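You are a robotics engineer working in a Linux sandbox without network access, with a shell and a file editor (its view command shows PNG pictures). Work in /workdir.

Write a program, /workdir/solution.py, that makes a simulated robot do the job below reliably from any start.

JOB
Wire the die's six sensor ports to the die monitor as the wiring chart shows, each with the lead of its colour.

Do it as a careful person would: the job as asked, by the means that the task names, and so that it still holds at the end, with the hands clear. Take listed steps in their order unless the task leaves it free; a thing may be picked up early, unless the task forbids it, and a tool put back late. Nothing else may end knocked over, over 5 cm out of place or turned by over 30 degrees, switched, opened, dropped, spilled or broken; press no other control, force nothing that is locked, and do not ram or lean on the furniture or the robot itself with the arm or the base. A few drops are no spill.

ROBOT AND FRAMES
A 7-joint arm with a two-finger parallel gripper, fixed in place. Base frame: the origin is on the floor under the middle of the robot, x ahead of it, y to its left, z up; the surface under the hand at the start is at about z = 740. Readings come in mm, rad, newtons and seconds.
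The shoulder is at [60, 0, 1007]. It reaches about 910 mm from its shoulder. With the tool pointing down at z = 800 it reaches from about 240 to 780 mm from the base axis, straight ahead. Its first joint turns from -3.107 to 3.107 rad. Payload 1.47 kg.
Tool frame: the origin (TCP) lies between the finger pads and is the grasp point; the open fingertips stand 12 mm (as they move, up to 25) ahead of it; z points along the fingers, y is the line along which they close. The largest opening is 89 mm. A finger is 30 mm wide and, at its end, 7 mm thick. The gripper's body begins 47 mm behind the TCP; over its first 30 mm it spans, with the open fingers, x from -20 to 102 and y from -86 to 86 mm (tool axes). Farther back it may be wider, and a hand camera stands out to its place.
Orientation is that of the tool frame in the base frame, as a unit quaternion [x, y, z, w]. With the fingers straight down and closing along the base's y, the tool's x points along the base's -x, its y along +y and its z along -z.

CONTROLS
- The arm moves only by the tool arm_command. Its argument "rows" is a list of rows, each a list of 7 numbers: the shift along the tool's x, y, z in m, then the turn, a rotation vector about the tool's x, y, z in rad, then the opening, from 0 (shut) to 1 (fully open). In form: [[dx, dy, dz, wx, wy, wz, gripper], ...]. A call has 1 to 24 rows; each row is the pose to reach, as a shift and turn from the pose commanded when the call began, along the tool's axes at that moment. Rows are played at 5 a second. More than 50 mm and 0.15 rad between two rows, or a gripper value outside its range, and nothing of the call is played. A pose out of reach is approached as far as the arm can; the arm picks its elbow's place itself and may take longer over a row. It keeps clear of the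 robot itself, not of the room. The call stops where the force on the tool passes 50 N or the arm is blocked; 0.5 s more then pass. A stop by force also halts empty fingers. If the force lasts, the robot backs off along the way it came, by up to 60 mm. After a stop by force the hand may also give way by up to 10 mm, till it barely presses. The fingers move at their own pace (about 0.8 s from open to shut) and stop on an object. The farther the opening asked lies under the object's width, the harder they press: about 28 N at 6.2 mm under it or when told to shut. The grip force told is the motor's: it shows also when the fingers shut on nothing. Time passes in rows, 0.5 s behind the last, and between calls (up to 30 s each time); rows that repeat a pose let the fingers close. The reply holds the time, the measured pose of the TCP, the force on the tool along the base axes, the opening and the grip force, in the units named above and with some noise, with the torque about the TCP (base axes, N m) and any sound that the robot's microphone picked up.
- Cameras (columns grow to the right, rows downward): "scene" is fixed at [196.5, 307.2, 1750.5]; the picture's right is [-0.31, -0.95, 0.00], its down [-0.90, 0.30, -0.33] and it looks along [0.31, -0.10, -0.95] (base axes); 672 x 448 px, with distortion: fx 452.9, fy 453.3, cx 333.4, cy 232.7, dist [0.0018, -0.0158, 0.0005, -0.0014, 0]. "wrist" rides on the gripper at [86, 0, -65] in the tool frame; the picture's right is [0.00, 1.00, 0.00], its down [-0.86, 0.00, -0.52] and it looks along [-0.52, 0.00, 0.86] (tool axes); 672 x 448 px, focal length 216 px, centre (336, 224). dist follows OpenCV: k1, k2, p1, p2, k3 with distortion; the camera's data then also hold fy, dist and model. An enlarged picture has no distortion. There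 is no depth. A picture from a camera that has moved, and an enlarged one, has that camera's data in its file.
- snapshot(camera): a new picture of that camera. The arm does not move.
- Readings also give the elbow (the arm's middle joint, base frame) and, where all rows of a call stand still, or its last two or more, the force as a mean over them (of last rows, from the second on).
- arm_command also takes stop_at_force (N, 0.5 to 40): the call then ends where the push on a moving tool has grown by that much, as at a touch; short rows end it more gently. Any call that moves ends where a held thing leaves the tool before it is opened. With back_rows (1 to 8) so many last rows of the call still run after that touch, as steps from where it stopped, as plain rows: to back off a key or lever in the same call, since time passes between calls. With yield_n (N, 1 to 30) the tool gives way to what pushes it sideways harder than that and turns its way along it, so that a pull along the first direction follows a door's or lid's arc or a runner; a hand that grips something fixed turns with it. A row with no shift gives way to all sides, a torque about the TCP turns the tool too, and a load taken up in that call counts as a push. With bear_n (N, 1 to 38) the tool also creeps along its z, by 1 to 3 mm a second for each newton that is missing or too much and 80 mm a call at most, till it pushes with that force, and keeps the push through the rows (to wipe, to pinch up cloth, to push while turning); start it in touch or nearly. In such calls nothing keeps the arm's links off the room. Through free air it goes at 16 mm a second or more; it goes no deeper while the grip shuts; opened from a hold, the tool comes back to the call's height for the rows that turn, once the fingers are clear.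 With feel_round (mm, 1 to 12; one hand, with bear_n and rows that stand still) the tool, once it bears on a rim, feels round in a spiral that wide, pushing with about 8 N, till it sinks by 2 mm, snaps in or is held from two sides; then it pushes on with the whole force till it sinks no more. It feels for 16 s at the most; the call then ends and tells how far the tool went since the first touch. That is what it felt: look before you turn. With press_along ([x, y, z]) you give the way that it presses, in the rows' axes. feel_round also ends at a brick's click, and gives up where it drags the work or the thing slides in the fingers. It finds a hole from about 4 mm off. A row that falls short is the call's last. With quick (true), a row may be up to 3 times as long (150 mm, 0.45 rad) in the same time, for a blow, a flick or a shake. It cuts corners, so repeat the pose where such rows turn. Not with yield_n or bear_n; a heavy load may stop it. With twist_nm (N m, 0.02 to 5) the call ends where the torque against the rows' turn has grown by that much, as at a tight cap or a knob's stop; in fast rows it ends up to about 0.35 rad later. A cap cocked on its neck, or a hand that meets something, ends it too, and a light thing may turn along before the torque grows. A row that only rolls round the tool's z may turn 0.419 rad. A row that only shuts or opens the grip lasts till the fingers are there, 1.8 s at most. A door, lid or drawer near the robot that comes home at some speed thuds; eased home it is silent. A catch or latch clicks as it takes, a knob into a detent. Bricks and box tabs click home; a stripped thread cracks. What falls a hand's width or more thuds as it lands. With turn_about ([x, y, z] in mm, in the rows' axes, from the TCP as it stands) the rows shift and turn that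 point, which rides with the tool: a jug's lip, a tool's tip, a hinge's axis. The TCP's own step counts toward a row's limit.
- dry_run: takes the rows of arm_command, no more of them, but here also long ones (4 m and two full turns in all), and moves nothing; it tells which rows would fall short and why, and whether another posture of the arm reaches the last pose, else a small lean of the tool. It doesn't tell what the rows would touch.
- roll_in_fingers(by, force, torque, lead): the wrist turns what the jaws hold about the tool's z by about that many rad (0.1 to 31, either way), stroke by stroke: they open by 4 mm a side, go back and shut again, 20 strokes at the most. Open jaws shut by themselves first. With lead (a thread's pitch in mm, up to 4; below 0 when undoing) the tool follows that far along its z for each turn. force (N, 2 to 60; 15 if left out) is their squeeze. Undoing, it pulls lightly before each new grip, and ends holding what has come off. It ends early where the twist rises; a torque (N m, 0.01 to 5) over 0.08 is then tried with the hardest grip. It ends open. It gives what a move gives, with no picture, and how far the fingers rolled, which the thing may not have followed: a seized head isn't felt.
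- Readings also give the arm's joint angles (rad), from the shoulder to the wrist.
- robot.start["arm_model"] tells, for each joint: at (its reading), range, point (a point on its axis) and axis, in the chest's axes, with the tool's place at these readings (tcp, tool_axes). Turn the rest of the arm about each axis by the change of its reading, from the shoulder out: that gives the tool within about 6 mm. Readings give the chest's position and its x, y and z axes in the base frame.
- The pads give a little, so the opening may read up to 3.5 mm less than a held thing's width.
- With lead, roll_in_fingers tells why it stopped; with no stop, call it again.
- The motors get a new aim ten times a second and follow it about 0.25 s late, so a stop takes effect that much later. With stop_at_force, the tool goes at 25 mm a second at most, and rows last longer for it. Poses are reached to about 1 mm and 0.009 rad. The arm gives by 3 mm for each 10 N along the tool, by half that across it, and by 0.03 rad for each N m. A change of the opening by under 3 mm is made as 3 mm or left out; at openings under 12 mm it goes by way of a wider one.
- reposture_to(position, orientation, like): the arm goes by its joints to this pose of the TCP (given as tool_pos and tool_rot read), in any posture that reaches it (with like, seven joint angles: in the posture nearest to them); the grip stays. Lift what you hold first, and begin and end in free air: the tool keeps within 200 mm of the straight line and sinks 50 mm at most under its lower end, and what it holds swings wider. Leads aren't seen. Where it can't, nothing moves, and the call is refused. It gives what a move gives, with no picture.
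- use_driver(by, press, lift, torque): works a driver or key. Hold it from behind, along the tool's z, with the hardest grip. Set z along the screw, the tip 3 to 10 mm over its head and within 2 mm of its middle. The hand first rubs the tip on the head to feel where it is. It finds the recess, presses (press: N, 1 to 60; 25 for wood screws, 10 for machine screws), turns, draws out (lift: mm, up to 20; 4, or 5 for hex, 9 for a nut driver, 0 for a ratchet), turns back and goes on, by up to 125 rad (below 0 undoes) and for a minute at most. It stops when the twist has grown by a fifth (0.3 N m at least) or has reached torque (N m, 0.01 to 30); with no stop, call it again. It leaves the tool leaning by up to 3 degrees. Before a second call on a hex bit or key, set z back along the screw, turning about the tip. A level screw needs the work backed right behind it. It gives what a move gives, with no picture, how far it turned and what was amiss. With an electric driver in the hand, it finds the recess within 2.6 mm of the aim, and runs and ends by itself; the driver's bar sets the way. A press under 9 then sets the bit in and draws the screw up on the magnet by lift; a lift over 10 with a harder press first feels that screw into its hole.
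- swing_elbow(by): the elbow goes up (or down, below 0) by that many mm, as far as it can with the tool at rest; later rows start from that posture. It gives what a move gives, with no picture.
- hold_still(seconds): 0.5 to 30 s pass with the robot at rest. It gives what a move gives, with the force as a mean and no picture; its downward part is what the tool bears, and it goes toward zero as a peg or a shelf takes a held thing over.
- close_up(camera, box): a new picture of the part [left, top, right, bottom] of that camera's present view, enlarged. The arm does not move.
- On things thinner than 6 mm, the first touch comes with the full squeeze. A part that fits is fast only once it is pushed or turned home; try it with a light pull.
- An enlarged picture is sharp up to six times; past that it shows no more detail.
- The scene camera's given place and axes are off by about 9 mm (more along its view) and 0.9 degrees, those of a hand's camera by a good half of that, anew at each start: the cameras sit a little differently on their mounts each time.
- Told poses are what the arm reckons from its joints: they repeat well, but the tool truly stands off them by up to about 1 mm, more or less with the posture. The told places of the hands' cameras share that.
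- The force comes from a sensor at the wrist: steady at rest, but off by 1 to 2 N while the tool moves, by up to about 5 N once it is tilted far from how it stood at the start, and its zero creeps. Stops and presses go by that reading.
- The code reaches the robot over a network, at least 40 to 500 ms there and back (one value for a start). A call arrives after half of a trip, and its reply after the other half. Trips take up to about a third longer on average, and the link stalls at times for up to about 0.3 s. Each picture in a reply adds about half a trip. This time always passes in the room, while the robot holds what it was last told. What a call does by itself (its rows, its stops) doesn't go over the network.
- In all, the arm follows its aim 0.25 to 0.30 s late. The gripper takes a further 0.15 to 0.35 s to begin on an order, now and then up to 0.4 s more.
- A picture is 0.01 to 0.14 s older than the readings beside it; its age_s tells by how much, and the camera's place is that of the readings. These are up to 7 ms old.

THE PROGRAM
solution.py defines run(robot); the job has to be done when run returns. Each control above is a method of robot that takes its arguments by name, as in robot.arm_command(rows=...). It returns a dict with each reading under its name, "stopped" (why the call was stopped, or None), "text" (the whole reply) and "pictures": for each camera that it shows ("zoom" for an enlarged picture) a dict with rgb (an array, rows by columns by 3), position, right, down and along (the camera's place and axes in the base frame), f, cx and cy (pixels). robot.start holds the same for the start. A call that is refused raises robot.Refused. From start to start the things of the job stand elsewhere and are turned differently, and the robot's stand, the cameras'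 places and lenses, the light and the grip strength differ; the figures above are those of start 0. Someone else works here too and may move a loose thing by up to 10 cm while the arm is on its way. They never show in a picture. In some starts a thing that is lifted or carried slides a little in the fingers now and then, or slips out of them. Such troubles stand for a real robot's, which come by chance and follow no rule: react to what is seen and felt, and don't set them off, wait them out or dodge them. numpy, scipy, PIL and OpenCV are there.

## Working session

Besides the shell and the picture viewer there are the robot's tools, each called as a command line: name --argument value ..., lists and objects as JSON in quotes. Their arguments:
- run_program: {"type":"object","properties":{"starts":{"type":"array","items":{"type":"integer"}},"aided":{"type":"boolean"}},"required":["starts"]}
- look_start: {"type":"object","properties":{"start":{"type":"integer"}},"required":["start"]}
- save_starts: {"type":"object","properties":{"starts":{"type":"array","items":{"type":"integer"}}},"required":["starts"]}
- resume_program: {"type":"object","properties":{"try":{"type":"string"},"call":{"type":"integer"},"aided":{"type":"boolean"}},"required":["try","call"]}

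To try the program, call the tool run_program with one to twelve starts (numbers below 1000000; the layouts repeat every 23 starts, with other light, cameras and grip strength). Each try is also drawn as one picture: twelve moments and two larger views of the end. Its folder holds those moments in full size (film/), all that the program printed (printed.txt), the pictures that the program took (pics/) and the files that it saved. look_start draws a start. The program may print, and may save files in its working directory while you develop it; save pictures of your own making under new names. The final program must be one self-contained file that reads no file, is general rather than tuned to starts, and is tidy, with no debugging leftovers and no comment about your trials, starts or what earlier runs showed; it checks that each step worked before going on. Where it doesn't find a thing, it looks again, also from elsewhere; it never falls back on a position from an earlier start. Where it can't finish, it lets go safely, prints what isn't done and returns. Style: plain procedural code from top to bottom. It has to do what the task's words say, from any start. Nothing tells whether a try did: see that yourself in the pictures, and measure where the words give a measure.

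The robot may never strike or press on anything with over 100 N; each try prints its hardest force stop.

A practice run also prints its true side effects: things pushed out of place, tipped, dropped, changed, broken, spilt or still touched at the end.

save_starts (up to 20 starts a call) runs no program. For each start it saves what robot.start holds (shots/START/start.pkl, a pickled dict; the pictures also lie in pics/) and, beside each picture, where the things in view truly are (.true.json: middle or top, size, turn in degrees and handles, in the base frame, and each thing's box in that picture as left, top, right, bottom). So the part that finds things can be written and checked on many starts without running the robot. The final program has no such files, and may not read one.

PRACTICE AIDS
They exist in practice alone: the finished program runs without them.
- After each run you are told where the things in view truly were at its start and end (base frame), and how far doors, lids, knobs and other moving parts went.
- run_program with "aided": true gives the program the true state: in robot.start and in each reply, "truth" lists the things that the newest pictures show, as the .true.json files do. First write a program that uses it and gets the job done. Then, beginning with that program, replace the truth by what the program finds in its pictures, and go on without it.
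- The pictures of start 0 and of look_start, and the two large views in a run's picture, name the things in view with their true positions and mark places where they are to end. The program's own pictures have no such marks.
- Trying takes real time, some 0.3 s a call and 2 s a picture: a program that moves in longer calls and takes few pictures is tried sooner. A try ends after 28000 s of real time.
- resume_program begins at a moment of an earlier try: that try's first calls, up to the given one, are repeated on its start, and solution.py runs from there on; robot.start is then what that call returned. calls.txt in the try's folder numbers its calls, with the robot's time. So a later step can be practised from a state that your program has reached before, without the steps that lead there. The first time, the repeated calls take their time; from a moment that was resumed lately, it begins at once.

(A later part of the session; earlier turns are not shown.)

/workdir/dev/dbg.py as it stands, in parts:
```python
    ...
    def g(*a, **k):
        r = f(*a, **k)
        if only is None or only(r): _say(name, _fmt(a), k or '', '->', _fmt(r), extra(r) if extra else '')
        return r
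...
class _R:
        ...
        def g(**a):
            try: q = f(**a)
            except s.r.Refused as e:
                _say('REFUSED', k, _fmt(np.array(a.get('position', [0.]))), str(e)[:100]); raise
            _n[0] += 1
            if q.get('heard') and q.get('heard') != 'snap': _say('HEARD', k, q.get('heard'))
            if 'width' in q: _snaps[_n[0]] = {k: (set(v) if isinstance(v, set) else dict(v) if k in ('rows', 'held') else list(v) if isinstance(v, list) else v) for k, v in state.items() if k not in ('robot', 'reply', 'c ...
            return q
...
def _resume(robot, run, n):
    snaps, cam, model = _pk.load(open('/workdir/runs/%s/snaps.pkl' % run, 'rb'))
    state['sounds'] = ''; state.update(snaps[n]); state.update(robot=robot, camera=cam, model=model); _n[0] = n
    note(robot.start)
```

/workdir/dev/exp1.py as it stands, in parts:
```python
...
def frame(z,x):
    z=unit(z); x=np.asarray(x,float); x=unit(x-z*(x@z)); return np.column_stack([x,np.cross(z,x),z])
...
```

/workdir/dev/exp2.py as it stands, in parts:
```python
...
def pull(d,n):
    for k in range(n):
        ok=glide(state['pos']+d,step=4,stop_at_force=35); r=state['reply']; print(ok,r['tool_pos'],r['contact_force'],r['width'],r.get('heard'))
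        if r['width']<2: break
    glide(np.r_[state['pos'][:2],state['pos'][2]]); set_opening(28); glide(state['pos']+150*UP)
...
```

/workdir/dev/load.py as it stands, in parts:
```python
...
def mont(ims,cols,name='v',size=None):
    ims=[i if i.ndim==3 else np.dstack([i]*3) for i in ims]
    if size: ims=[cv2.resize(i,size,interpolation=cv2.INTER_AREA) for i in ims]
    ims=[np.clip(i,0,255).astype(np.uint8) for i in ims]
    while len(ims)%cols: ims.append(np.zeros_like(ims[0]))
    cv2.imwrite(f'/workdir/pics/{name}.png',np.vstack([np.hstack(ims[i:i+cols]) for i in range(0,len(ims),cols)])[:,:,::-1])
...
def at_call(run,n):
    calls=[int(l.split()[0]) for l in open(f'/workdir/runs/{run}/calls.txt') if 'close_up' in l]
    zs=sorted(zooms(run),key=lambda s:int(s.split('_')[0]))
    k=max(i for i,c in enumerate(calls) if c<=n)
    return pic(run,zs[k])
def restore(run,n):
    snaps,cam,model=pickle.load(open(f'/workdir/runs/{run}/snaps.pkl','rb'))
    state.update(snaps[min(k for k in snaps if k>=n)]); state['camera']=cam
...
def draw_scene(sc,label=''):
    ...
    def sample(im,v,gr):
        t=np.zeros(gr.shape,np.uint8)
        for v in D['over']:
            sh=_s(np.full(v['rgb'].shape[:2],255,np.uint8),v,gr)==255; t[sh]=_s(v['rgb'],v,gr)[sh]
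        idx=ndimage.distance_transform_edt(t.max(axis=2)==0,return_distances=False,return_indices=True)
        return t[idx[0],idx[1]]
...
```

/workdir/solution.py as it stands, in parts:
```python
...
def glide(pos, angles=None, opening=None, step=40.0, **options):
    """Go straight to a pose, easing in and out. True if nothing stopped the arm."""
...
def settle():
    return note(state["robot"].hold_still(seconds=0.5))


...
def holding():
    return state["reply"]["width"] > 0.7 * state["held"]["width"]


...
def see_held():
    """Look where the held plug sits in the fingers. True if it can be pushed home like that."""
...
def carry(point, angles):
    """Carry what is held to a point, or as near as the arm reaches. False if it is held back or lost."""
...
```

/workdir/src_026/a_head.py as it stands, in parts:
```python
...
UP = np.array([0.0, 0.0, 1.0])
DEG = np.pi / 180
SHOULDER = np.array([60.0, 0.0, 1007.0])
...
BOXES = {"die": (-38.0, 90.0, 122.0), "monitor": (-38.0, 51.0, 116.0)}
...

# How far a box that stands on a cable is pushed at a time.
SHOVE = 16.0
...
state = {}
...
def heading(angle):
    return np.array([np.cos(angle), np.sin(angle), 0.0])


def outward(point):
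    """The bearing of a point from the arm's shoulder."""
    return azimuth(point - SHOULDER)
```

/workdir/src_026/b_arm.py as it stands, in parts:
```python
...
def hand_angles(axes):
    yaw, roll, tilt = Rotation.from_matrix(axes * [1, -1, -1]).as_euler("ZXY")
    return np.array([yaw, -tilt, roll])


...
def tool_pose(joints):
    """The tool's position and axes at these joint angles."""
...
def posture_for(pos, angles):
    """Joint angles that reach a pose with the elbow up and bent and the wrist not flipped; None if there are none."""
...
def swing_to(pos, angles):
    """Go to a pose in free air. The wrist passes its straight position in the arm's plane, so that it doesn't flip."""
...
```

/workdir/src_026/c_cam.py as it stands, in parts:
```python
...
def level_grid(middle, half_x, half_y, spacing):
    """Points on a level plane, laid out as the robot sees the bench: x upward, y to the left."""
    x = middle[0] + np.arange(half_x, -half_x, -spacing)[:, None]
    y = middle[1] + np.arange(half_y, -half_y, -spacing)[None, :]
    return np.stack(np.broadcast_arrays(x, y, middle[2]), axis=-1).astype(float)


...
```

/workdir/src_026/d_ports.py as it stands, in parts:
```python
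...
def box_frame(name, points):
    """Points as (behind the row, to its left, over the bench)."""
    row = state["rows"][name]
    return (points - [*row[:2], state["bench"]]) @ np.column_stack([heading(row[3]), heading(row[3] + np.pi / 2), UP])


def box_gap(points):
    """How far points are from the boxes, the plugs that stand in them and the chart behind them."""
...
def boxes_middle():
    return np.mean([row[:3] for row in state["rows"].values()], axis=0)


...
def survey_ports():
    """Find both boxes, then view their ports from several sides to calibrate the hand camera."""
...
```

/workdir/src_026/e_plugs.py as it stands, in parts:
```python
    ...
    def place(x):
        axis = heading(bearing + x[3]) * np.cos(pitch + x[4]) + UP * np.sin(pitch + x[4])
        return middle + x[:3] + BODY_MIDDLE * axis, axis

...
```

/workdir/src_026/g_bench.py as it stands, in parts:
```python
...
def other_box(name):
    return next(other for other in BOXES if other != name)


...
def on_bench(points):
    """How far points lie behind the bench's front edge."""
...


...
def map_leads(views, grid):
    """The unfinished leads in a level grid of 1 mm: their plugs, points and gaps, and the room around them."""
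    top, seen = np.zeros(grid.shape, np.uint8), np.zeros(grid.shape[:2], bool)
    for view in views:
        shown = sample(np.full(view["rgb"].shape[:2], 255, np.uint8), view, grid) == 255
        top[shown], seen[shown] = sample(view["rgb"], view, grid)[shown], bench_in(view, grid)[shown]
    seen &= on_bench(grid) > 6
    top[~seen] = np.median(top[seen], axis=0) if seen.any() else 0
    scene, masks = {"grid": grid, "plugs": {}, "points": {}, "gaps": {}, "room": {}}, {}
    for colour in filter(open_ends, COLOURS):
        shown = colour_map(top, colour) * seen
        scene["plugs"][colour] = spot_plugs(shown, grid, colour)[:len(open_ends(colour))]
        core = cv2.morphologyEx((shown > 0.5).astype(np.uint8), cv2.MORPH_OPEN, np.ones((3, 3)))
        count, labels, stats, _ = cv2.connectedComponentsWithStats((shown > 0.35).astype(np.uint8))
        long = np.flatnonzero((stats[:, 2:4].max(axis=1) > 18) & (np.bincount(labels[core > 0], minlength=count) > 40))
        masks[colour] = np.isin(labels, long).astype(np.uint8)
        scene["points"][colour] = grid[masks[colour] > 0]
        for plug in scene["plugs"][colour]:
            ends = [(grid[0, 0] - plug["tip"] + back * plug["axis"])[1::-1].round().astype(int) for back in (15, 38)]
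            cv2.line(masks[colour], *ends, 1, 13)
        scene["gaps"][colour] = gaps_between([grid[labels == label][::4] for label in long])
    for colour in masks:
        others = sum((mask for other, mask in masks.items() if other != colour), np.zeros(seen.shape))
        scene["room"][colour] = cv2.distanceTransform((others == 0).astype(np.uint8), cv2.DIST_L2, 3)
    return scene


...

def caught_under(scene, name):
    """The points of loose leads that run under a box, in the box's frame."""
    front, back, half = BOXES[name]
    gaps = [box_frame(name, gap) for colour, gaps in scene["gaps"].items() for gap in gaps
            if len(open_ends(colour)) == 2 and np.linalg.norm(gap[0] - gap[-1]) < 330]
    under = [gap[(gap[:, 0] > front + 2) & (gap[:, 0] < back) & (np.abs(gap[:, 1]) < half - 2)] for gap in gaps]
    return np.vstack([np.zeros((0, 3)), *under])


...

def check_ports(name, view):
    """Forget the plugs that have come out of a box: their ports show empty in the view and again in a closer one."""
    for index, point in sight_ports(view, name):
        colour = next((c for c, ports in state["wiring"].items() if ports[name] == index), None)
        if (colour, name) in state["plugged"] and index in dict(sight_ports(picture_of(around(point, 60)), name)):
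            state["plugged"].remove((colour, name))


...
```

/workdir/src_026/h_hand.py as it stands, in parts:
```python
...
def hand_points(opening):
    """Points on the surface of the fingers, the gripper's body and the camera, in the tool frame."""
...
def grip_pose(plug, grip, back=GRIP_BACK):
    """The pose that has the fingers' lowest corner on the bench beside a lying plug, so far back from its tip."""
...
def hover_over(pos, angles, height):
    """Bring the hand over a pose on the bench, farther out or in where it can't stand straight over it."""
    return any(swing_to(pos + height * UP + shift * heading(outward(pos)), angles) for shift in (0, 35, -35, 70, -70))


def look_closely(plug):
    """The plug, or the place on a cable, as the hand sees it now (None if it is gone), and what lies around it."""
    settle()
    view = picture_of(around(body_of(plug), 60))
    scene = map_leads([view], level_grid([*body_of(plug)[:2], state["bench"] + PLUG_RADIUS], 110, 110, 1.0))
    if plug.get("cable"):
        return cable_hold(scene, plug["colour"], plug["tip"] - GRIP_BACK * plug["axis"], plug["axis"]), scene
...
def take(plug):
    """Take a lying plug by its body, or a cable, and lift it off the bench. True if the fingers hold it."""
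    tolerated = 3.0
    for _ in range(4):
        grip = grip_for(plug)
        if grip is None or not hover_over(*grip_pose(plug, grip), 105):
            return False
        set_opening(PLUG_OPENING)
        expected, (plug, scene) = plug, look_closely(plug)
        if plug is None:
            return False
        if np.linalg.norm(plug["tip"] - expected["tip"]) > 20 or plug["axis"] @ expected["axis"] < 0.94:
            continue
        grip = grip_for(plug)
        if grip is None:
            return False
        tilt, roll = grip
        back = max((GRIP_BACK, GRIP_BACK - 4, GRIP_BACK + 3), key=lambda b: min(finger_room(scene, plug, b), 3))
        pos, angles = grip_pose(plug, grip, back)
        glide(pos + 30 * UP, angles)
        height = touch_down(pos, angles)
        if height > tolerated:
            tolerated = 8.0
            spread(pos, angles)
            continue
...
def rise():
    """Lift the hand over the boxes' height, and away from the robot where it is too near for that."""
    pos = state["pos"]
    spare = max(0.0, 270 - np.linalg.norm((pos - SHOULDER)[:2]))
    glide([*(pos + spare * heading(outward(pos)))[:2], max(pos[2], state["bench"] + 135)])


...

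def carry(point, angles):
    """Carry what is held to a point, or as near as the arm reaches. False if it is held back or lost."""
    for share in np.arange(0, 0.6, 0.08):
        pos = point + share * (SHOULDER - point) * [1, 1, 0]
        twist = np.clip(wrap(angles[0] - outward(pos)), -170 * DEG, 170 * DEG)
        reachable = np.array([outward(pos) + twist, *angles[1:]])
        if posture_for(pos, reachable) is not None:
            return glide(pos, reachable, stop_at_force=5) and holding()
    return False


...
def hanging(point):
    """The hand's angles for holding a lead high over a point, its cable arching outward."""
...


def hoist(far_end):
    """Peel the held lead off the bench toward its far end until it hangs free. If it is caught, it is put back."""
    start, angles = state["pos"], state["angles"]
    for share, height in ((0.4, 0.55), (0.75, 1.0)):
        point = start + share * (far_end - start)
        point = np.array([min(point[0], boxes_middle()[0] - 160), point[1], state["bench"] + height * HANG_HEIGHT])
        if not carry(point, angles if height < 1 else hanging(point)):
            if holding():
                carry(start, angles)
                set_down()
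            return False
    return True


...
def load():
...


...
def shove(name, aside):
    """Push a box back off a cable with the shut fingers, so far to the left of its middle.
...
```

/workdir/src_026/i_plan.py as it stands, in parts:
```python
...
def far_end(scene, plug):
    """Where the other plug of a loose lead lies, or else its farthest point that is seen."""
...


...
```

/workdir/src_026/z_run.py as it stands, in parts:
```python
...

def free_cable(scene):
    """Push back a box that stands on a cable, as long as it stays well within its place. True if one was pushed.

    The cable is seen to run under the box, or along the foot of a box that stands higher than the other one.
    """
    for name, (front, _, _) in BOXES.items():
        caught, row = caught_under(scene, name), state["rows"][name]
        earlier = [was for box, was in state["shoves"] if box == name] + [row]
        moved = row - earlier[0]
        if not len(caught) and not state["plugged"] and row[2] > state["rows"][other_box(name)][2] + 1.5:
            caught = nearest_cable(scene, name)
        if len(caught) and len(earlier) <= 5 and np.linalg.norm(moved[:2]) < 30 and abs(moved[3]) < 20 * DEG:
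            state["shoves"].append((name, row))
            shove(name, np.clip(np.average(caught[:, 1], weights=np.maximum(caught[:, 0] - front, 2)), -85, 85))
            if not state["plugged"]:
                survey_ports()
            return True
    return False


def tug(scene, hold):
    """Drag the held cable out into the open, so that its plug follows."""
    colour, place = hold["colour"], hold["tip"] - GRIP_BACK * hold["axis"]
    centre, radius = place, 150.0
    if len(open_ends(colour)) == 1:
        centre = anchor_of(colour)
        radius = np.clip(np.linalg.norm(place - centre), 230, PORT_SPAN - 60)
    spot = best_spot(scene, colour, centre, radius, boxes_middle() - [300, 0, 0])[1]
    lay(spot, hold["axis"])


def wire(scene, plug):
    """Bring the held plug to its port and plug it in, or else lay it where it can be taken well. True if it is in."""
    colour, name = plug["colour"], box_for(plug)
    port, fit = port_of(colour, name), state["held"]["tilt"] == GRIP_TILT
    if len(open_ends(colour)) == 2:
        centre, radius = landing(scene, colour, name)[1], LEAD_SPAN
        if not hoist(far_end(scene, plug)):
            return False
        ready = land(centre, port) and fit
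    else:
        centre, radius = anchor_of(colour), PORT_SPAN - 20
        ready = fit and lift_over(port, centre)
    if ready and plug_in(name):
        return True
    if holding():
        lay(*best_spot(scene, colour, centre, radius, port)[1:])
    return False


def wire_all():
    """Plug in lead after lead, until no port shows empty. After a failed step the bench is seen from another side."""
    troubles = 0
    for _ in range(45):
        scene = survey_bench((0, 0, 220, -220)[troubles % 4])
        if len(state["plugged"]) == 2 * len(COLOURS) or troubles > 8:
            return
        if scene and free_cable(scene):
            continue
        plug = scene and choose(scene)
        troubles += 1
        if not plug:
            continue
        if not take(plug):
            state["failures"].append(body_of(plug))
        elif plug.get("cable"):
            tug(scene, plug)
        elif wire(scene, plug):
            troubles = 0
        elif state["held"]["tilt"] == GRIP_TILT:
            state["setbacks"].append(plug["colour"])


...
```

```bash
cd /workdir && python3 dev/lg.py 026_start85,026_start91,026_start75,026_start76,026_start88,026_start77,026_start90 | grep -v "^[0-9]* [a-z]* \[[-0-9 ]*\] [-0-9]* OK\( |.*OK\)*$" | cut -c1-230; grep -h "survey_ports" runs/026_start{85,91,75,76}/log.txt | cut -c1-12,70-230
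```

```text
== 026_start85
54 glide [480.1 -151.2 786.9] pos [491.1 -150.2 794.4] F [0.1, -0.2, 0.3] w 0.0 stop
55 shove (die, -85.00) -> None
102 glide [490. 16.4 791.3] pos [502. 15. 799.7] F [-0.3, 0.3, 0.7] w 0.0 stop
103 shove (die, 85.00) -> None
147 shove (monitor, -0.33) -> None
191 glide [534.9 -66. 778.] pos [536.8 -66.1 780.7] F [-1.6, 0.8, 0.9] w 0.0 stop the force on the tool passed its limit at
200 glide [498.4 -64.2 788.] pos [519.3 -64.5 802.8] F [-0.2, 0.4, -0.2] w 0.0 stop
201 shove (die, -3.86) -> None
247 glide [509.7 -149.1 788.] pos [522.2 -147.6 796.3] F [0.1, 0.5, -0.2] w 0.0 stop
248 shove (die, -85.00) -> None
293 shove (monitor, 20.75) -> None
323 orange [410 394] 82 OK | 367 orange [483 -159] -120
382 see_held () -> False [-19.8 -0.2 39.6] tilt 40.0 match 0.81
384 plug_in (die) -> False
629 white [459 -206] -120 OK | 665 red [596 421] 82 OK | 707 red [452 -259] -120
718 REFUSED reposture_to [520.1 -40.6 890.7] it found no way there; nothing moved OK | 743 yellow [531 256] 90 OK | 783 yellow [462 -178] -113 OK
== 026_start91
56 shove (monitor, 85.00) -> None
88 orange [469 279] 97 OK | 131 orange [541 -89] -98
137 glide [542.9 -80. 761.1] pos [543.4 -79.8 779.8] F [-0.6, 1.6, 0.0] w 23.6 stop the force on the tool changed by as much a
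139 glide [542.9 -80. 761.1] pos [542.7 -79.8 779.5] F [-0.7, 1.5, 0.2] w 30.4 stop the force on the tool changed by as much a
141 glide [542.9 -80. 761.1] pos [542.6 -80.3 778.1] F [-1.6, 1.6, 1.5] w 40.9 stop the force on the tool changed by as much a
144 spread ([542.9 -80. 769.1], [1.43 -0.44 0.]) -> None
150 glide [541.9 -82.8 761.1] pos [541.5 -83. 781.3] F [-0.3, 1.5, -0.2] w 22.9 stop the force on the tool changed by as much a
152 glide [541.9 -82.8 761.1] pos [542.7 -82.4 780.4] F [-0.4, 2.0, 0.4] w 30.8 stop the force on the tool changed by as much a
154 glide [541.9 -82.8 761.1] pos [541.8 -82.6 778.5] F [-0.8, 1.8, 1.4] w 40.9 stop the force on the tool changed by as much a
157 spread ([541.9 -82.8 769.1], [1.41 -0.44 0.]) -> None
163 glide [542.1 -81.7 761.1] pos [542.6 -81.8 780.7] F [-0.6, 1.4, 0.0] w 22.9 stop the force on the tool changed by as much a
165 glide [542.1 -81.7 761.1] pos [542.1 -81.1 779.7] F [-1.0, 1.6, 0.9] w 30.8 stop the force on the tool changed by as much a
167 glide [542.1 -81.7 761.1] pos [541.7 -81.8 778.3] F [-1.2, 1.6, 1.3] w 41.2 stop the force on the tool changed by as much a
170 spread ([542.1 -81.7 769.1], [1.44 -0.44 0.]) -> None
176 glide [542.3 -81.8 761.1] pos [543.1 -81.5 780.2] F [-0.9, 1.8, 0.2] w 23.2 stop the force on the tool changed by as much a
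178 glide [542.3 -81.8 761.1] pos [542.3 -82.1 779.8] F [-0.4, 1.5, 0.7] w 31.1 stop the force on the tool changed by as much a
180 glide [542.3 -81.8 761.1] pos [542.4 -81.7 778.5] F [-1.1, 1.4, 0.9] w 41.2 stop the force on the tool changed by as much a
183 spread ([542.3 -81.8 769.1], [1.41 -0.44 0.]) -> None
185 take (<orange [541.3 -89.1 747.6] -98>) -> False pos [542.4 -81.9 875.2] F [-0.8, 1.2, -0.1] w 27.2 stop heard None
190 orange [540 -91] -98
196 glide [542. -83.5 761.1] pos [543.1 -83.3 779.6] F [-0.5, 1.2, -0.3] w 22.9 stop the force on the tool changed by as much a
198 glide [542. -83.5 761.1] pos [542.9 -83.2 780.] F [0.1, 1.7, 1.4] w 30.8 stop the force on the tool changed by as much a
200 glide [542. -83.5 761.1] pos [540.6 -83.6 779.7] F [-0.5, 2.4, 1.5] w 40.9 stop the force on the tool changed by as much a
202 glide [542. -83.5 761.1] pos [541.7 -84.3 776.5] F [-0.6, 1.5, -0.2] w 52.7 stop the force on the tool changed by as much a
203 spread ([542. -83.5 769.1], [1.42 -0.44 0.]) -> None OK | 243 green [499 -167] -90 OK | 286 green [529 229] 135
299 spread ([530.4 226.1 769.1], [-0.66 -0.44 0.]) -> None OK | 339 blue [420 -57] -98 OK | 383 blue [527 313] 135 OK | 422 white [623 434] 82 OK | 466 white [547 -182] -113 OK
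503 yellow [561 438] 90 OK | 547 yellow [511 -162] -128 OK | 585 red [636 -125] -90
628 glide [610.9 13.6 788.5] pos [626.3 14. 801.8] F [-1.0, -1.8, -0.4] w 0.0 stop
629 shove (die, 85.00) -> None
634 red [578 336] 120 OK | 679 red [597 -255] -135
== 026_start75
47 glide [527.2 99.9 775.9] pos [528.2 99.9 782.7] F [-0.4, 0.0, 1.2] w 0.0 stop the force on the tool changed by as much a
59 glide [516.2 95.6 796.] pos [530.1 98.7 806.1] F [-0.6, 0.3, 0.1] w 0.0 stop
60 shove (die, -55.66) -> None
108 glide [574.2 74.5 794.7] pos [594.3 78.1 812.8] F [-0.7, -0.2, 0.1] w 0.0 stop
110 shove (die, -68.63) -> None
385 white [468 16] -83 OK | 426 white [457 419] 127 OK | 465 yellow [491 637] 90 OK | 510 yellow [479 27] -120
521 REFUSED reposture_to [536.8 196.3 890.5] it found no way there; nothing moved OK | 547 red [599 -36] -90
574 red [450 508] 135 OK | 617 red [490 -45] -135
== 026_start76
39 orange [298 494] 90 OK | 81 orange [429 -59] -120 OK | 117 green [310 422] 97 OK | 159 green [472 -18] -105
180 green [328 47] -128 OK | 216 blue [423 46] -68 OK | 257 blue [392 439] 120 OK | 294 yellow [379 390] 82 OK | 336 yellow [423 -87] -113 OK | 372 red [517 579] 75
400 red [387 321] 97 OK | 441 red [415 -116] -120
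452 REFUSED reposture_to [482.1 49.7 890.4] it found no way there; nothing moved OK | 477 white [435 502] 97 OK | 519 white [422 -75] -113
562 push False 0.1@[0.1 -1.4 -1.1]/10N -0.3@[2.8 -2.1 0.1]/14N 2.0@[-2.3 -2. -3.1]/9N 2.5@[-2.4 -2.1 -5.7]/22N OK
== 026_start88
43 white [470 -2] -83 OK | 84 white [389 418] 127 OK | 121 orange [360 57] -98 OK | 162 orange [411 412] 120
175 spread ([415.1 406.5 769.2], [-0.94 -0.44 0.]) -> None OK | 217 green [406 2] -90 OK | 258 green [427 464] 120
271 spread ([433.1 459. 769.2], [-1.06 -0.44 0.]) -> None OK | 312 blue [322 530] 90 OK | 357 blue [409 158] -120 OK | 393 yellow [435 612] 90 OK | 437 yellow [410 27] -120 OK
474 red [512 54] -90
501 red [436 555] 112 OK | 545 red [473 -77] -113
== 026_start77
39 orange [429 487] 90 OK | 83 orange [440 -4] -158 OK | 121 green [445 -77] -98 OK | 163 green [464 347] 135
178 see_held () -> False [-21.7 0.1 35.2] tilt 24.4 match 0.68
180 plug_in (monitor) -> False
192 green [433 341] 135 OK | 230 blue [368 413] 90 OK | 276 blue [474 83] -135
289 spread ([478. 84.5 769.1], [0.83 -0.44 0.]) -> None OK | 325 white [539 54] -90 OK | 366 white [465 318] 135 OK | 404 yellow [486 442] 90 OK | 448 yellow [482 -37] -135 OK
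== 026_start90
39 blue [360 -158] -90 OK | 81 blue [464 361] 120 OK | 119 orange [357 417] 90 OK | 163 orange [463 -124] -120 OK | 199 green [438 269] 97 OK | 242 green [495 -59] -120
248 glide [500.8 -55.3 760.9] pos [500.7 -55.5 783.] F [0.6, -1.4, 1.7] w 22.4 stop the force on the tool changed by as much a
250 glide [500.8 -55.3 760.9] pos [502.2 -54.8 783.5] F [0.9, -0.8, 2.3] w 30.5 stop the force on the tool changed by as much a
252 glide [500.8 -55.3 760.9] pos [500.6 -55.1 783.2] F [0.9, -0.9, 2.7] w 40.3 stop the force on the tool changed by as much a
254 glide [500.8 -55.3 760.9] pos [500.1 -55.8 780.9] F [0.9, -0.6, 3.7] w 52.9 stop the force on the tool changed by as much a
255 spread ([500.8 -55.3 768.9], [1.05 -0.44 0.]) -> None OK | 295 red [559 312] 90 OK | 338 red [516 -248] -105 OK | 374 yellow [544 469] 82
395 see_held () -> False [-30.4 1.2 34.1] tilt 15.7 match 0.73
397 plug_in (monitor) -> False
25 36s surve([574.6 -65.  789.7  -0.1  -0.1], [606.4 204.5 790.8  -6.6  -1.1])')
80 114s surv'([582.3 -66.6 789.6   2.7  -0.4], [607.  204.6 789.8  -6.5  -0.5])')
128 182s sur.2 ]', '([593.9 -64.3 789.5  -1.6  -0.1], [607.  204.6 789.9  -6.6  -0.6])')
172 248s sur '([593.8 -64.3 789.9  -1.5  -0.2], [621.4 203.6 790.1  -6.8  -0.4])')
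226 324s sur '([604.1 -64.3 789.6  -1.6  -0. ], [621.4 203.7 789.9  -6.9  -0.4])')
273 394s sur '([613.2 -66.8 789.4   1.8   0. ], [621.2 203.6 790.   -6.9  -0.4])')
318 461s sur.26]', '([613.2 -66.8 789.7   1.8   0. ], [636.8 202.1 790.1 -11.6  -0.8])')
27 45s surve([713.7 -63.2 789.4   5.4   0.2], [723.7 213.  792.2   3.    1. ])')
83 136s surv'([713.7 -63.3 789.5   5.4   0.2], [735.1 217.4 789.8  -3.6  -0. ])')
26 36s surve([610.5 152.5 792.8  -2.2  -0.5], [619.6 433.5 789.7   2.9   0.2])')
86 114s surv'([620.3 147.3 792.7   1.8  -0.4], [619.5 433.6 789.9   2.9   0. ])')
136 182s sur '([634.  142.8 789.7   7.   -0.2], [619.3 433.4 790.1   2.9  -0.2])')
25 36s surve([574.   42.3 789.4  -3.9   0.2], [535.7 317.5 789.5   1.2   0.2])')
```

```bash
cd /workdir/dev && python3 - <<'EOF'
from load import *
ims=[]
run='026_start85'
ns=[int(l.split()[0]) for l in open(f'/workdir/runs/{run}/log.txt') if ' survey_bench ' in l]
print(ns)
def top_of(run,n):
    restore(run,n); m=boxes_middle(); g=level_grid([m[0]-45,m[1],743],80,380,0.55); top=np.zeros(g.shape,np.uint8)
    for k in (n,n-1):
        v=at_call(run,k); sh=sample(np.full(v['rgb'].shape[:2],255,np.uint8),v,g)==255; top[sh]=sample(v['rgb'],v,g)[sh]
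    return top*1.3
for n in (ns[1],ns[3],ns[5]): ims.append(top_of(run,n))
ims.append(top_of('026_start70',473))
mont(ims,1)
snaps=pickle.load(open('/workdir/runs/026_start70/snaps.pkl','rb'))[0]
for n in range(469,477):
    if n in snaps: print(n,snaps[n]['pos'],snaps[n]['angles']/DEG, posture_for(snaps[n]['pos'],snaps[n]['angles']))
EOF
sed -n 468,477p ../runs/026_start70/calls.txt
```

```text
[31, 39, 85, 133, 177, 231, 278, 323, 367, 396, 432, 474, 510, 553, 588, 629, 665, 707, 743, 783, 819]
469 [545.3 -73.3 875.9] [124.21   0.15  -0.05] [-0.15  0.18  0.    2.1   0.    0.87 -2.32]
470 [545.5 -73.3 875.8] [124.21   0.15  -0.05] [-0.15  0.18  0.    2.1   0.    0.87 -2.32]
471 [ 304.   458.9 1099.1] [ 0.02 22.15  0.11] [ 1.24  0.01 -0.    1.72 -0.38  1.29  1.32]
474 [ 304.3  458.8 1099. ] [ 0.02 22.01  0.11] [ 1.24  0.01 -0.    1.72 -0.38  1.29  1.32]
475 [526.7 -51.7 873.4] [135.18 -50.21   0.04] [ 1.63  0.81 -1.37  2.65  0.63 -0.06 -2.5 ]
476 [526.6 -51.7 873.2] [134.97 -50.07  -0.01] [ 1.64  0.82 -1.37  2.65  0.63 -0.05 -2.5 ]
468 956.6 s arm_command
469 958.6 s arm_command
470 963.7 s reposture_to
471 964.9 s hold_still
472 965.2 s close_up
473 965.5 s close_up
474 971.7 s reposture_to
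475 973.7 s arm_command
476 975.0 s hold_still
477 975.2 s close_up
```

View /workdir/pics/v.png

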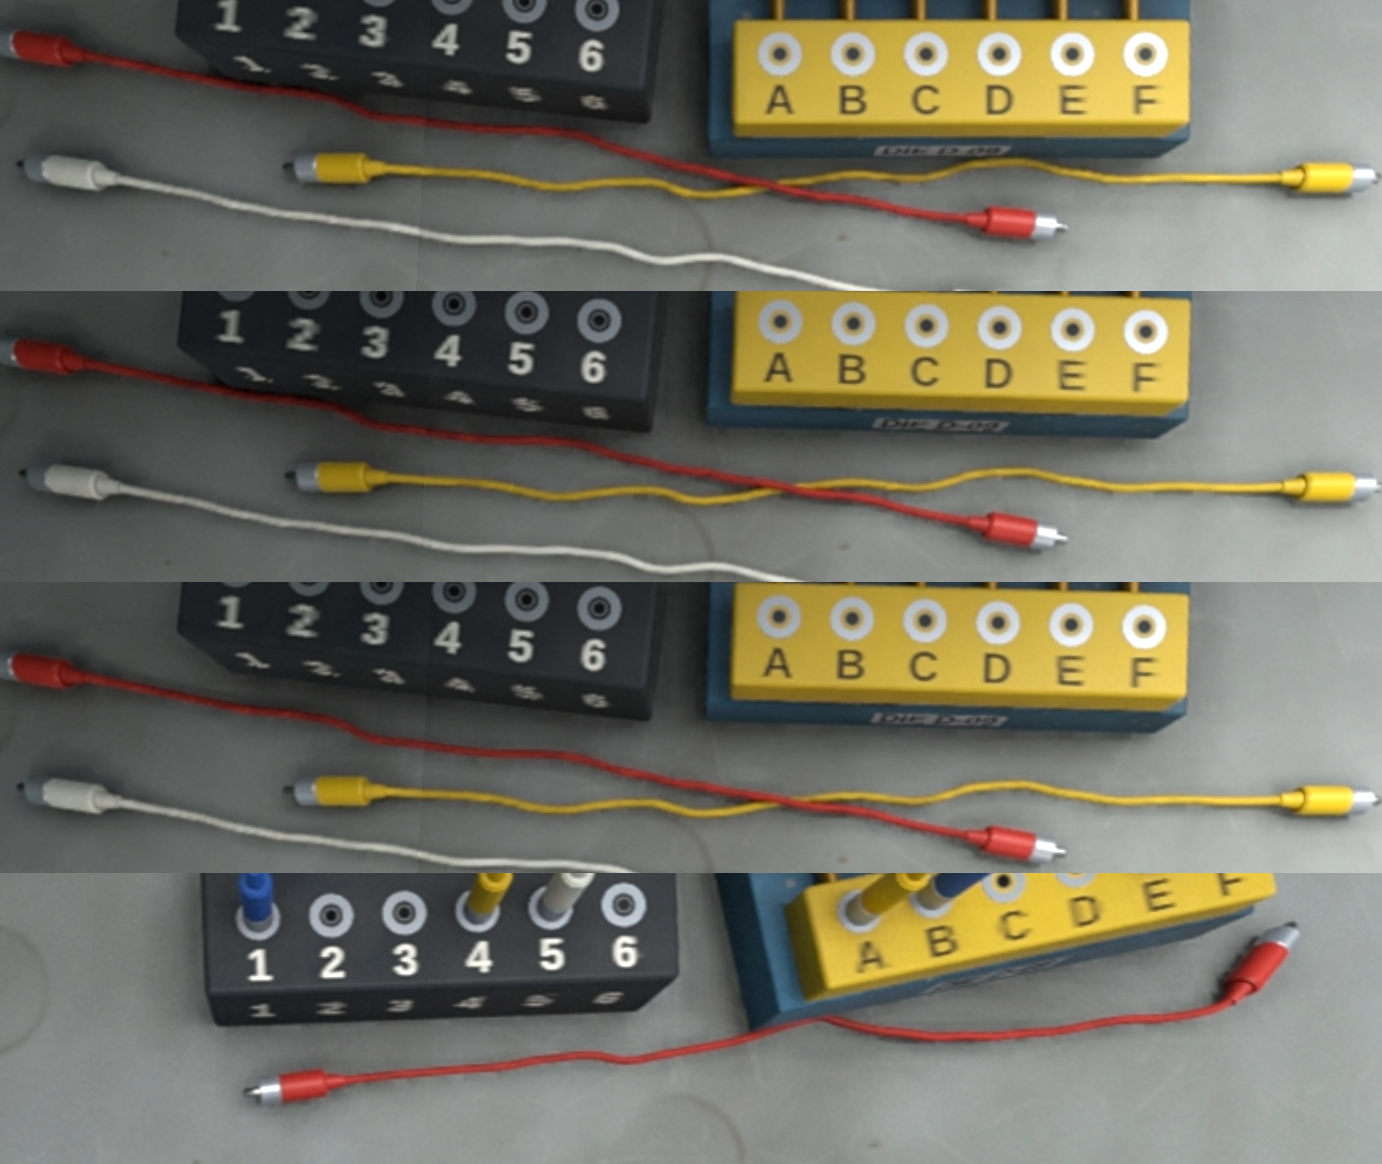

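```bash
cd /workdir/dev && python3 - <<'EOF'
from load import *
a=np.array([1.24,0.01,0,1.72,-0.38,1.29,1.32]); b=np.array([1.63,0.81,-1.37,2.65,0.63,-0.06,-2.5])
restore('026_start70',473)
for s in np.linspace(0,1,11):
    p,ax=tool_pose(a+s*(b-a)); print(round(s,1),p.round(),(hand_angles(ax)/DEG).round(), box_gap(p+hand_points(89)@ax.T).min().round())
ims=[]
for run,n in (('026_start85',39),('026_start85',231),('026_start91',616)):
    ns=[int(l.split()[0]) for l in open(f'/workdir/runs/{run}/log.txt') if ' survey_bench ' in l]; n=min(ns,key=lambda k:abs(k-n))
    restore(run,n); m=boxes_middle(); vs=[at_call(run,n-1),at_call(run,n)]
    sc=map_leads(vs,level_grid([m[0]-150,m[1],state['bench']+7.5],260,560,1.0)); ims.append(draw_scene(sc,run+' %d'%n)[:360])
    print({k:len(caught_under(sc,k)) for k in BOXES})
mont(ims,1)
EOF
```

```text
0.0 [ 303.  460. 1101.] [ 0. 22.  0.] 263.0
0.1 [ 327.  457. 1024.] [17. 15. -6.] 228.0
0.2 [352. 441. 953.] [33.  8. -9.] 165.0
0.3 [378. 412. 890.] [47.  3. -9.] 115.0
0.4 [405. 370. 837.] [61. -1. -9.] 61.0
0.5 [435. 317. 797.] [ 74.  -4. -10.] 24.0
0.6 [465. 252. 773.] [ 87.  -8. -12.] 4.0
0.7 [493. 179. 768.] [100. -15. -14.] 0.0
0.8 [516. 101. 783.] [113. -25. -14.] 0.0
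0.9 [528.  21. 819.] [126. -38. -10.] 0.0
1.0 [527. -54. 874.] [135. -50.  -0.] 21.0
{'die': 13, 'monitor': 0}
{'die': 12, 'monitor': 7}
{'die': 9, 'monitor': 0}
```

View /workdir/pics/v.png

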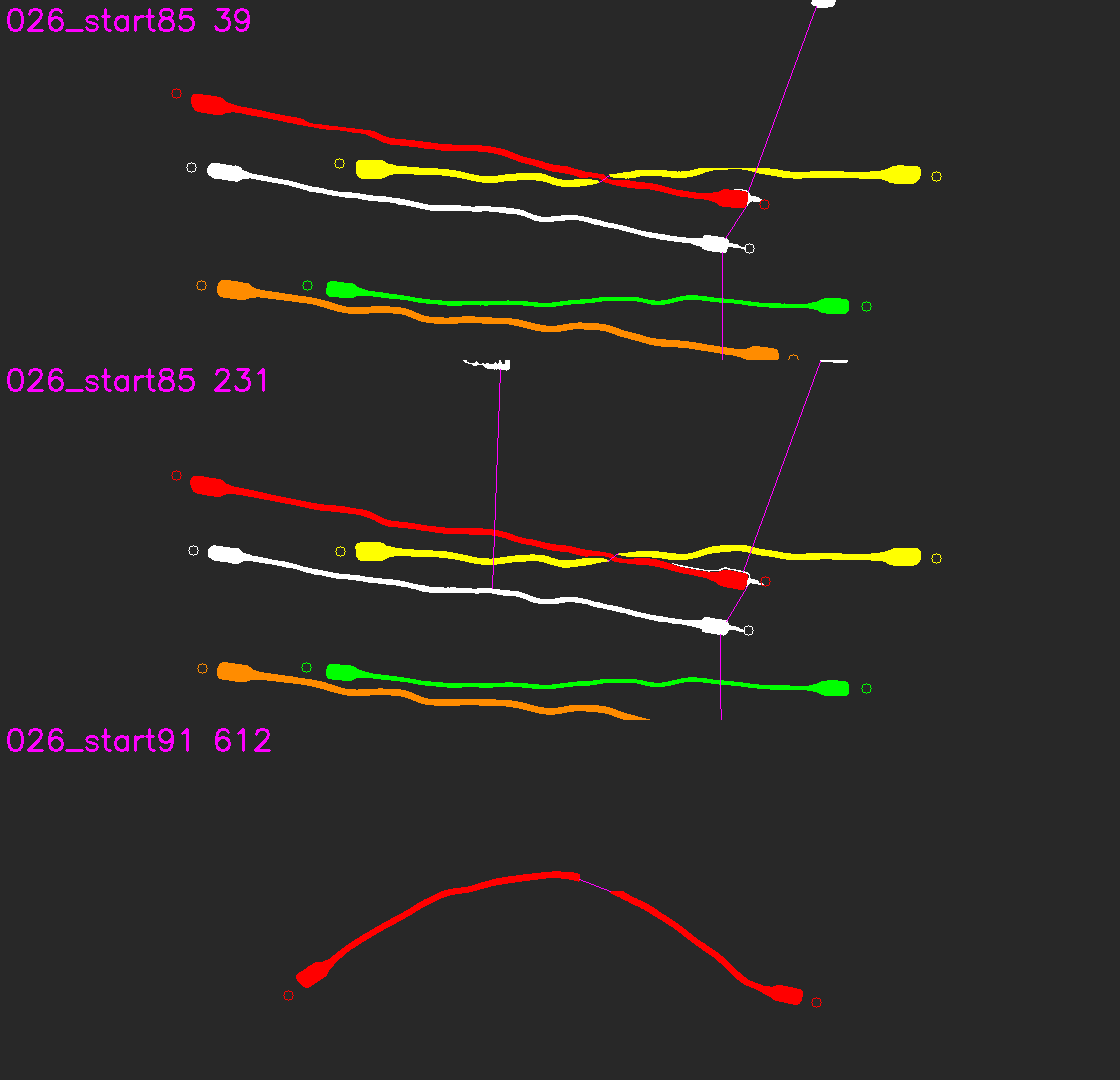

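```bash
cd /workdir && grep -n "^43[0-9]\|^44[0-2]" runs/026_start70/log.txt | cut -c1-150; cat > dev/exp8.py <<'EOF'
def _main(robot):
    _resume(robot, '026_start70', 440)
    w = np.array(settle()['contact_force'])
    print(carry(np.array([380., 110, 900]), state['angles']), state['pos'])
    for k in range(30):
        glide(state['pos'] + np.array([-4., 0, 1.5]))
        f = state['reply']['contact_force'] - w
        print(state['pos'], f, round(np.linalg.norm(f), 1), state['reply']['width'], state['reply'].get('heard'))
        if np.linalg.norm(f) > 25 or not holding(): break
    print(see_held(), state['held'])
EOF
cat src/*.py dev/dbg.py dev/exp8.py > solution.py
```

```text
76:431 850s survey_bench (0)  -> scene(r2/0 o2/1 g2/1) 
77:431 850s choose (scene(r2/0 o2/1 g2/1))  -> <red [544.8 -76.  748.3] -83 sco=1.10> 
78:435 859s look_closely (<red [544.8 -76.  748.3] -83 sco=1.10>)  -> (<red [546.5 -75.8 748.5] -80 sco=1.10 sha=1.00>, scene(r1/0 o0/0 g0/0)) 
79:440 870s take (<red [544.8 -76.  748.3] -83 sco=1.10>)  -> True ("{'colour': 'red', 'tilt': 0, 'grasp': (array([-29. ,   0. ,  18.8]), array([-1., 
80:441 880s glide ([ 399.8  133.  1026.8], [1.74 0.01 0.  ]) {'stop_at_force': 5} -> False ('pos [448.5  63.1 950.5] F [0.5, 0.6, -2.9] w 14.8 stop in
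81:441 880s carry ([ 399.8  133.  1026.8], [1.74 0.01 0.  ])  -> False pos [448.5  63.1 950.5] F [0.5, 0.6, -2.9] w 14.8 stop in row 8: the force on t
```

resume_program --try "026_start70" --call 440

```text
start 70: the program ran to its end; ended at 920 s after 33 calls; force stops 0; side effects: ds red lead b is still touched; picture: runs/027_start70/film.png
truly, at the start (base frame, mm): yellow lead middle [405.0, 170.0, 743.0]; yellow plug middle [386.0, 441.0, 747.0], turned 4.0 degrees; yellow plug middle [424.0, -101.0, 747.0], turned -176.0 degrees; blue lead middle [268.0, 225.0, 743.0]; blue plug middle [271.0, 477.0, 747.0], turned 180.0 degrees; blue plug middle [266.0, -27.0, 747.0], turned -1.0 degrees; red lead middle [509.0, 187.0, 742.0]; red plug middle [474.0, 457.0, 747.0], turned -172.0 degrees; red plug middle [547.0, -82.0, 748.0], turned 33.0 degrees; green lead middle [336.0, 327.0, 744.0]; green plug middle [319.0, 577.0, 747.0], turned -176.0 degrees; green plug middle [315.0, 81.0, 747.0], turned -18.0 degrees; white lead middle [428.0, 320.0, 743.0]; white plug middle [415.0, 571.0, 747.0], turned 3.0 degrees; white plug middle [441.0, 68.0, 747.0], turned -177.0 degrees; orange lead middle [348.0, 216.0, 744.0]
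truly, at the end (base frame, mm): yellow lead middle [640.0, 286.0, 858.0]; yellow plug middle [552.0, 367.0, 808.0], turned 33.0 degrees; yellow plug middle [550.0, 181.0, 808.0], turned -126.0 degrees; blue lead middle [614.0, 305.0, 851.0]; blue plug middle [548.0, 475.0, 808.0], turned 0.0 degrees; blue plug middle [558.0, 146.0, 808.0], turned -166.0 degrees; red lead middle [379.0, 247.0, 793.0]; red plug middle [494.0, 458.0, 748.0], turned 163.0 degrees; red plug middle [262.0, 108.0, 926.0], turned 10.0 degrees; green lead middle [336.0, 327.0, 744.0]; green plug middle [319.0, 577.0, 747.0], turned -176.0 degrees; green plug middle [315.0, 81.0, 747.0], turned -18.0 degrees; white lead middle [607.0, 210.0, 845.0]; white plug middle [553.0, 330.0, 809.0], turned 27.0 degrees; white plug middle [578.0, 40.0, 808.0], turned -63.0 degrees; orange lead middle [348.0, 216.0, 744.0]
True [380.6 109.3 899. ]
[377.4 108.9 900.6] [ 1.7 -2.3 -0.1] 2.9 14.8 None
[373.3 109.5 902.1] [ 2.2 -2.4 -0.9] 3.4 14.8 None
[369.7 109.3 903.2] [ 3.  -2.3 -1.6] 4.1 14.8 None
[366.5 109.3 904.6] [ 4.2 -1.9 -2.8] 5.4 14.8 None
[362.3 109.7 905.6] [ 4.4 -1.9 -3. ] 5.7 14.8 None
[358.9 109.5 907. ] [ 5.8 -1.7 -4.1] 7.3 14.8 None
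[354.1 109.3 908.8] [ 5.4 -1.5 -3.8] 6.8 14.8 None
[350.7 109.3 910.3] [ 4.6 -1.6 -2.7] 5.6 14.8 None
[347.5 109.5 911.7] [ 6.  -1.2 -4.4] 7.5 14.8 None
[342.3 109.9 913.1] [ 6.  -1.4 -4.1] 7.4 14.8 None
[337.3 109.5 916.3] [ 0.7 -2.5  0.7] 2.7 14.8 None
[333.1 109.4 917.3] [ 0.6 -2.3  0.9] 2.5 14.8 None
[329.2 108.8 918.7] [ 0.7 -2.4  0.8] 2.6 14.8 None
[325.1 109.8 920.9] [ 0.3 -2.6  0.7] 2.7 14.8 None
[321.8 109.3 921.7] [ 0.5 -2.3  0.8] 2.5 14.8 None
[317.3 109.4 923. ] [ 0.5 -2.2  0.3] 2.3 14.8 None
[313.9 110.  925. ] [ 0.9 -2.6  0.6] 2.8 14.8 None
[309.7 109.9 926. ] [ 0.6 -2.8  0.7] 2.9 14.8 None
[305.2 109.5 928.1] [ 0.7 -2.5  0.7] 2.7 14.8 None
[301.3 109.4 929.4] [ 0.4 -2.3  0.8] 2.5 14.8 None
[297.9 110.1 930.5] [ 0.9 -2.3  0.7] 2.6 14.8 None
[293.9 109.7 932.4] [ 0.7 -2.6  0.5] 2.7 14.8 None
[290.  109.1 933.5] [ 0.4 -2.2  0.5] 2.3 14.8 None
[286.  109.4 935.6] [ 0.3 -2.4  0.6] 2.5 14.8 None
[282.1 110.  936.8] [ 0.1 -2.3  0.5] 2.4 14.8 None
[277.8 110.  938.2] [ 0.7 -2.3  0.6] 2.5 14.8 None
[274.  109.8 940.3] [ 0.8 -2.3  0.6] 2.5 14.8 None
[269.7 109.8 941.4] [ 0.2 -2.4  0.2] 2.4 14.8 None
[266.  109.6 942.8] [ 0.6 -2.7  0.4] 2.8 14.8 None
[261.7 109.5 944.7] [ 0.8 -2.3  0.3] 2.5 14.8 None
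False {'colour': 'red', 'tilt': 0, 'grasp': (array([-28.5,   0.1,  19.2]), array([-1.,  0.,  0.])), 'width': 14.8, 'match': np.float64(0.7706533634853645)}
plugged 6 bad 0 real 38
```

```bash
cd /workdir && python3 - <<'EOF'
def sub(f,a,b):
    s=open(f).read(); assert s.count(a)==1,(f,a,s.count(a)); open(f,'w').write(s.replace(a,b))
s=open('src/g_bench.py').read()
a,b=s.index('def caught_under('),s.index('def check_ports(')
s=s[:a]+'''def caught_under(scene, name, colours):
    """Where these leads run farthest under a box's front, or along its foot: points in the box's frame."""
    front, back, half = BOXES[name]
    parts = [part for colour in colours for part in (scene["points"][colour], *scene["gaps"][colour])]
    points = box_frame(name, np.vstack([np.zeros((0, 3)), *parts]))
    points = points[(points[:, 0] > front - 12) & (points[:, 0] < back) & (np.abs(points[:, 1]) < half)]
    deepest = points[:, 0].max(initial=front - 12)
    return points[points[:, 0] > deepest - max(3, 0.7 * (deepest - front))]


'''+s[b:]
open('src/g_bench.py','w').write(s)
sub('src/g_bench.py','seen &= on_bench(grid) > 6','seen &= (on_bench(grid) > 6) & (grid[..., 0] < boxes_middle()[0] + 80)')
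s=open('src/z_run.py').read()
a,b=s.index('def free_cable('),s.index('def tug(')
s=s[:a]+'''def free_cable(scene):
    """Push back a box that stands raised on a cable, as long as it stays well within its place. True if it is pushed."""
    name = max(BOXES, key=lambda box: state["rows"][box][2])
    row, caught = state["rows"][name], caught_under(scene, name, scene["points"])
    earlier = [was for box, was in state["shoves"] if box == name] + [row]
    moved, raised = row - earlier[0], row[2] - state["rows"][other_box(name)][2]
    if raised < 1.4 or not len(caught) or len(earlier) > 5 or np.linalg.norm(moved[:2]) > 30 or abs(moved[3]) > 18 * DEG:
        return False
    state["shoves"].append((name, row))
    shove(name, np.clip(caught[:, 1].mean(), -85, 85))
    survey_ports()
    return True


'''+s[b:]
open('src/z_run.py','w').write(s)
sub('src/z_run.py','''        if scene and free_cable(scene):
''','''        if scene and not state["plugged"] and free_cable(scene):
''')
sub('src/z_run.py','''        if not hoist(far_end(scene, plug)):''','''        if not hoist(far_end(scene, plug), any(len(caught_under(scene, box, [colour])) for box in BOXES)):''')
sub('src/h_hand.py','''def hoist(far_end):
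    """Peel the held lead off the bench toward its far end until it hangs free. If it is caught, it is put back."""''','''def hoist(far_end, pinched):
    """Peel the held lead off the bench toward its far end until it hangs free. If it is caught, it is put back.

    A cable that may be pinched under the edge of a box gets a second, firmer pull.
    """''')
sub('src/h_hand.py','''        if not carry(point, angles if height < 1 else hanging(point)):
''','''        attitude = angles if height < 1 else hanging(point)
        if not (carry(point, attitude) or pinched and holding() and carry(point, attitude, 13)):
''')
sub('src/h_hand.py','def carry(point, angles):','def carry(point, angles, force=5):')
sub('src/h_hand.py','return glide(pos, reachable, stop_at_force=5) and holding()','return glide(pos, reachable, stop_at_force=force) and holding()')
sub('src/h_hand.py','''    """Bring the hand over a pose on the bench, farther out or in where it can't stand straight over it."""
    return any(swing_to(pos + height * UP + shift * heading(outward(pos)), angles) for shift in (0, 35, -35, 70, -70))
''','''    """Bring the hand over a pose on the bench, farther out or in where it can't stand straight over it."""
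    return any(swing_to(pos + height * UP + shift * heading(outward(pos)), angles) for shift in (0, 35, -35, 70, -70))


def come_down(pos, angles):
    """Bring the hand near a pose on the bench. From afar it first goes high over it, clear of the leads that are in."""
    if state["pos"][2] > state["bench"] + CLEAR_HEIGHT:
        any(hover_over(pos, angles, height) for height in (CLEAR_HEIGHT - 20, CLEAR_HEIGHT - 70))
    return hover_over(pos, angles, 105)
''')
sub('src/h_hand.py','''        if grip is None or not hover_over(*grip_pose(plug, grip), 105):
            return False
''','''        if grip is None or not come_down(*grip_pose(plug, grip)):
            break
''')
sub('src/h_hand.py','''        if plug is None:
            return False
''','''        if plug is None:
            break
''')
sub('src/h_hand.py','''        if grip is None:
            return False
        tilt, roll = grip''','''        if grip is None:
            break
        tilt, roll = grip''')
sub('src/h_hand.py','''    """Lift the hand over the boxes' height, and away from the robot where it is too near for that."""
    pos = state["pos"]
    spare = max(0.0, 270 - np.linalg.norm((pos - SHOULDER)[:2]))
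    glide([*(pos + spare * heading(outward(pos)))[:2], max(pos[2], state["bench"] + 135)])
''','''    """Lift the hand over the leads that are in, and away from the robot where it is too near for that."""
    pos, angles = state["pos"], state["angles"]
    spare = max(0.0, 270 - np.linalg.norm((pos - SHOULDER)[:2]))
    glide([*(pos + spare * heading(outward(pos)))[:2], max(pos[2], state["bench"] + 135)])
    if pos[2] < state["bench"] + CLEAR_HEIGHT:
        hover_over(np.array([*state["pos"][:2], state["bench"]]), angles, CLEAR_HEIGHT)
''')
sub('src/a_head.py','''# How far a box''','''# How high over the bench the hand passes the leads that are plugged in.
CLEAR_HEIGHT = 250.0

# How far a box''')
EOF
cd dev && python3 - <<'EOF'
from load import *
for run in ('026_start70','026_start85','026_start91','026_start75','023_start47','023_start50','023_start63','022_start18','022_start6'):
    ns=[int(l.split()[0]) for l in open(f'/workdir/runs/{run}/log.txt') if ' survey_bench ' in l]
    out=[]
    for n in ns[1:7]:
        restore(run,n); m=boxes_middle(); vs=[at_call(run,n-1),at_call(run,n)]
        if state['plugged']: break
        sc=map_leads(vs,level_grid([m[0]-150,m[1],state['bench']+7.5],260,560,1.0))
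        name=max(BOXES,key=lambda b:state['rows'][b][2]); c=caught_under(sc,name,sc['points'])
        out.append('%s +%.1f %s'%(name[:3],state['rows'][name][2]-state['rows'][other_box(name)][2],(c.mean(axis=0)[:2]+[38,0]).round() if len(c) else None))
    print(run,out)
EOF
```

```text
026_start70 ['die +3.2 [ 21. -21.]', 'die +3.0 [  1. -67.]', 'die +2.5 [-3. 73.]']
026_start85 ['mon +1.1 [-5. 83.]', 'mon +0.2 [-4. 88.]', 'mon +0.4 [-4. 85.]', 'mon +0.2 None', 'mon +0.4 None', 'mon +0.5 None']
026_start91 ['mon +2.8 [ 8. 99.]', 'mon +0.3 [ -8. 110.]']
026_start75 ['die +3.1 [ 21. -54.]', 'die +2.8 [  8. -65.]', 'mon +0.4 None']
023_start47 ['die +3.7 [ 20. -14.]', 'die +3.5 [ 18. -22.]', 'die +3.5 [  2. -76.]', 'die +3.5 [ -0. -49.]', 'die +2.8 [-4.  2.]', 'die +2.5 [-4. 55.]']
023_start50 ['mon +3.6 [16. 90.]', 'mon +2.3 [-4. 99.]', 'mon +0.6 None']
023_start63 ['mon +2.7 [17. 93.]', 'mon +2.6 [  9. 102.]', 'mon +0.2 [-11. 111.]']
022_start18 ['mon +1.9 [41. 75.]', 'mon +2.1 [30. 82.]', 'mon +1.9 [19. 90.]', 'mon +1.0 [ 9. 99.]', 'die +1.0 None']
022_start6 ['die +3.0 [ 19. -51.]', 'die +3.1 [ 14. -54.]', 'die +2.6 [  7. -65.]', 'die +2.3 [-4.  6.]']
```

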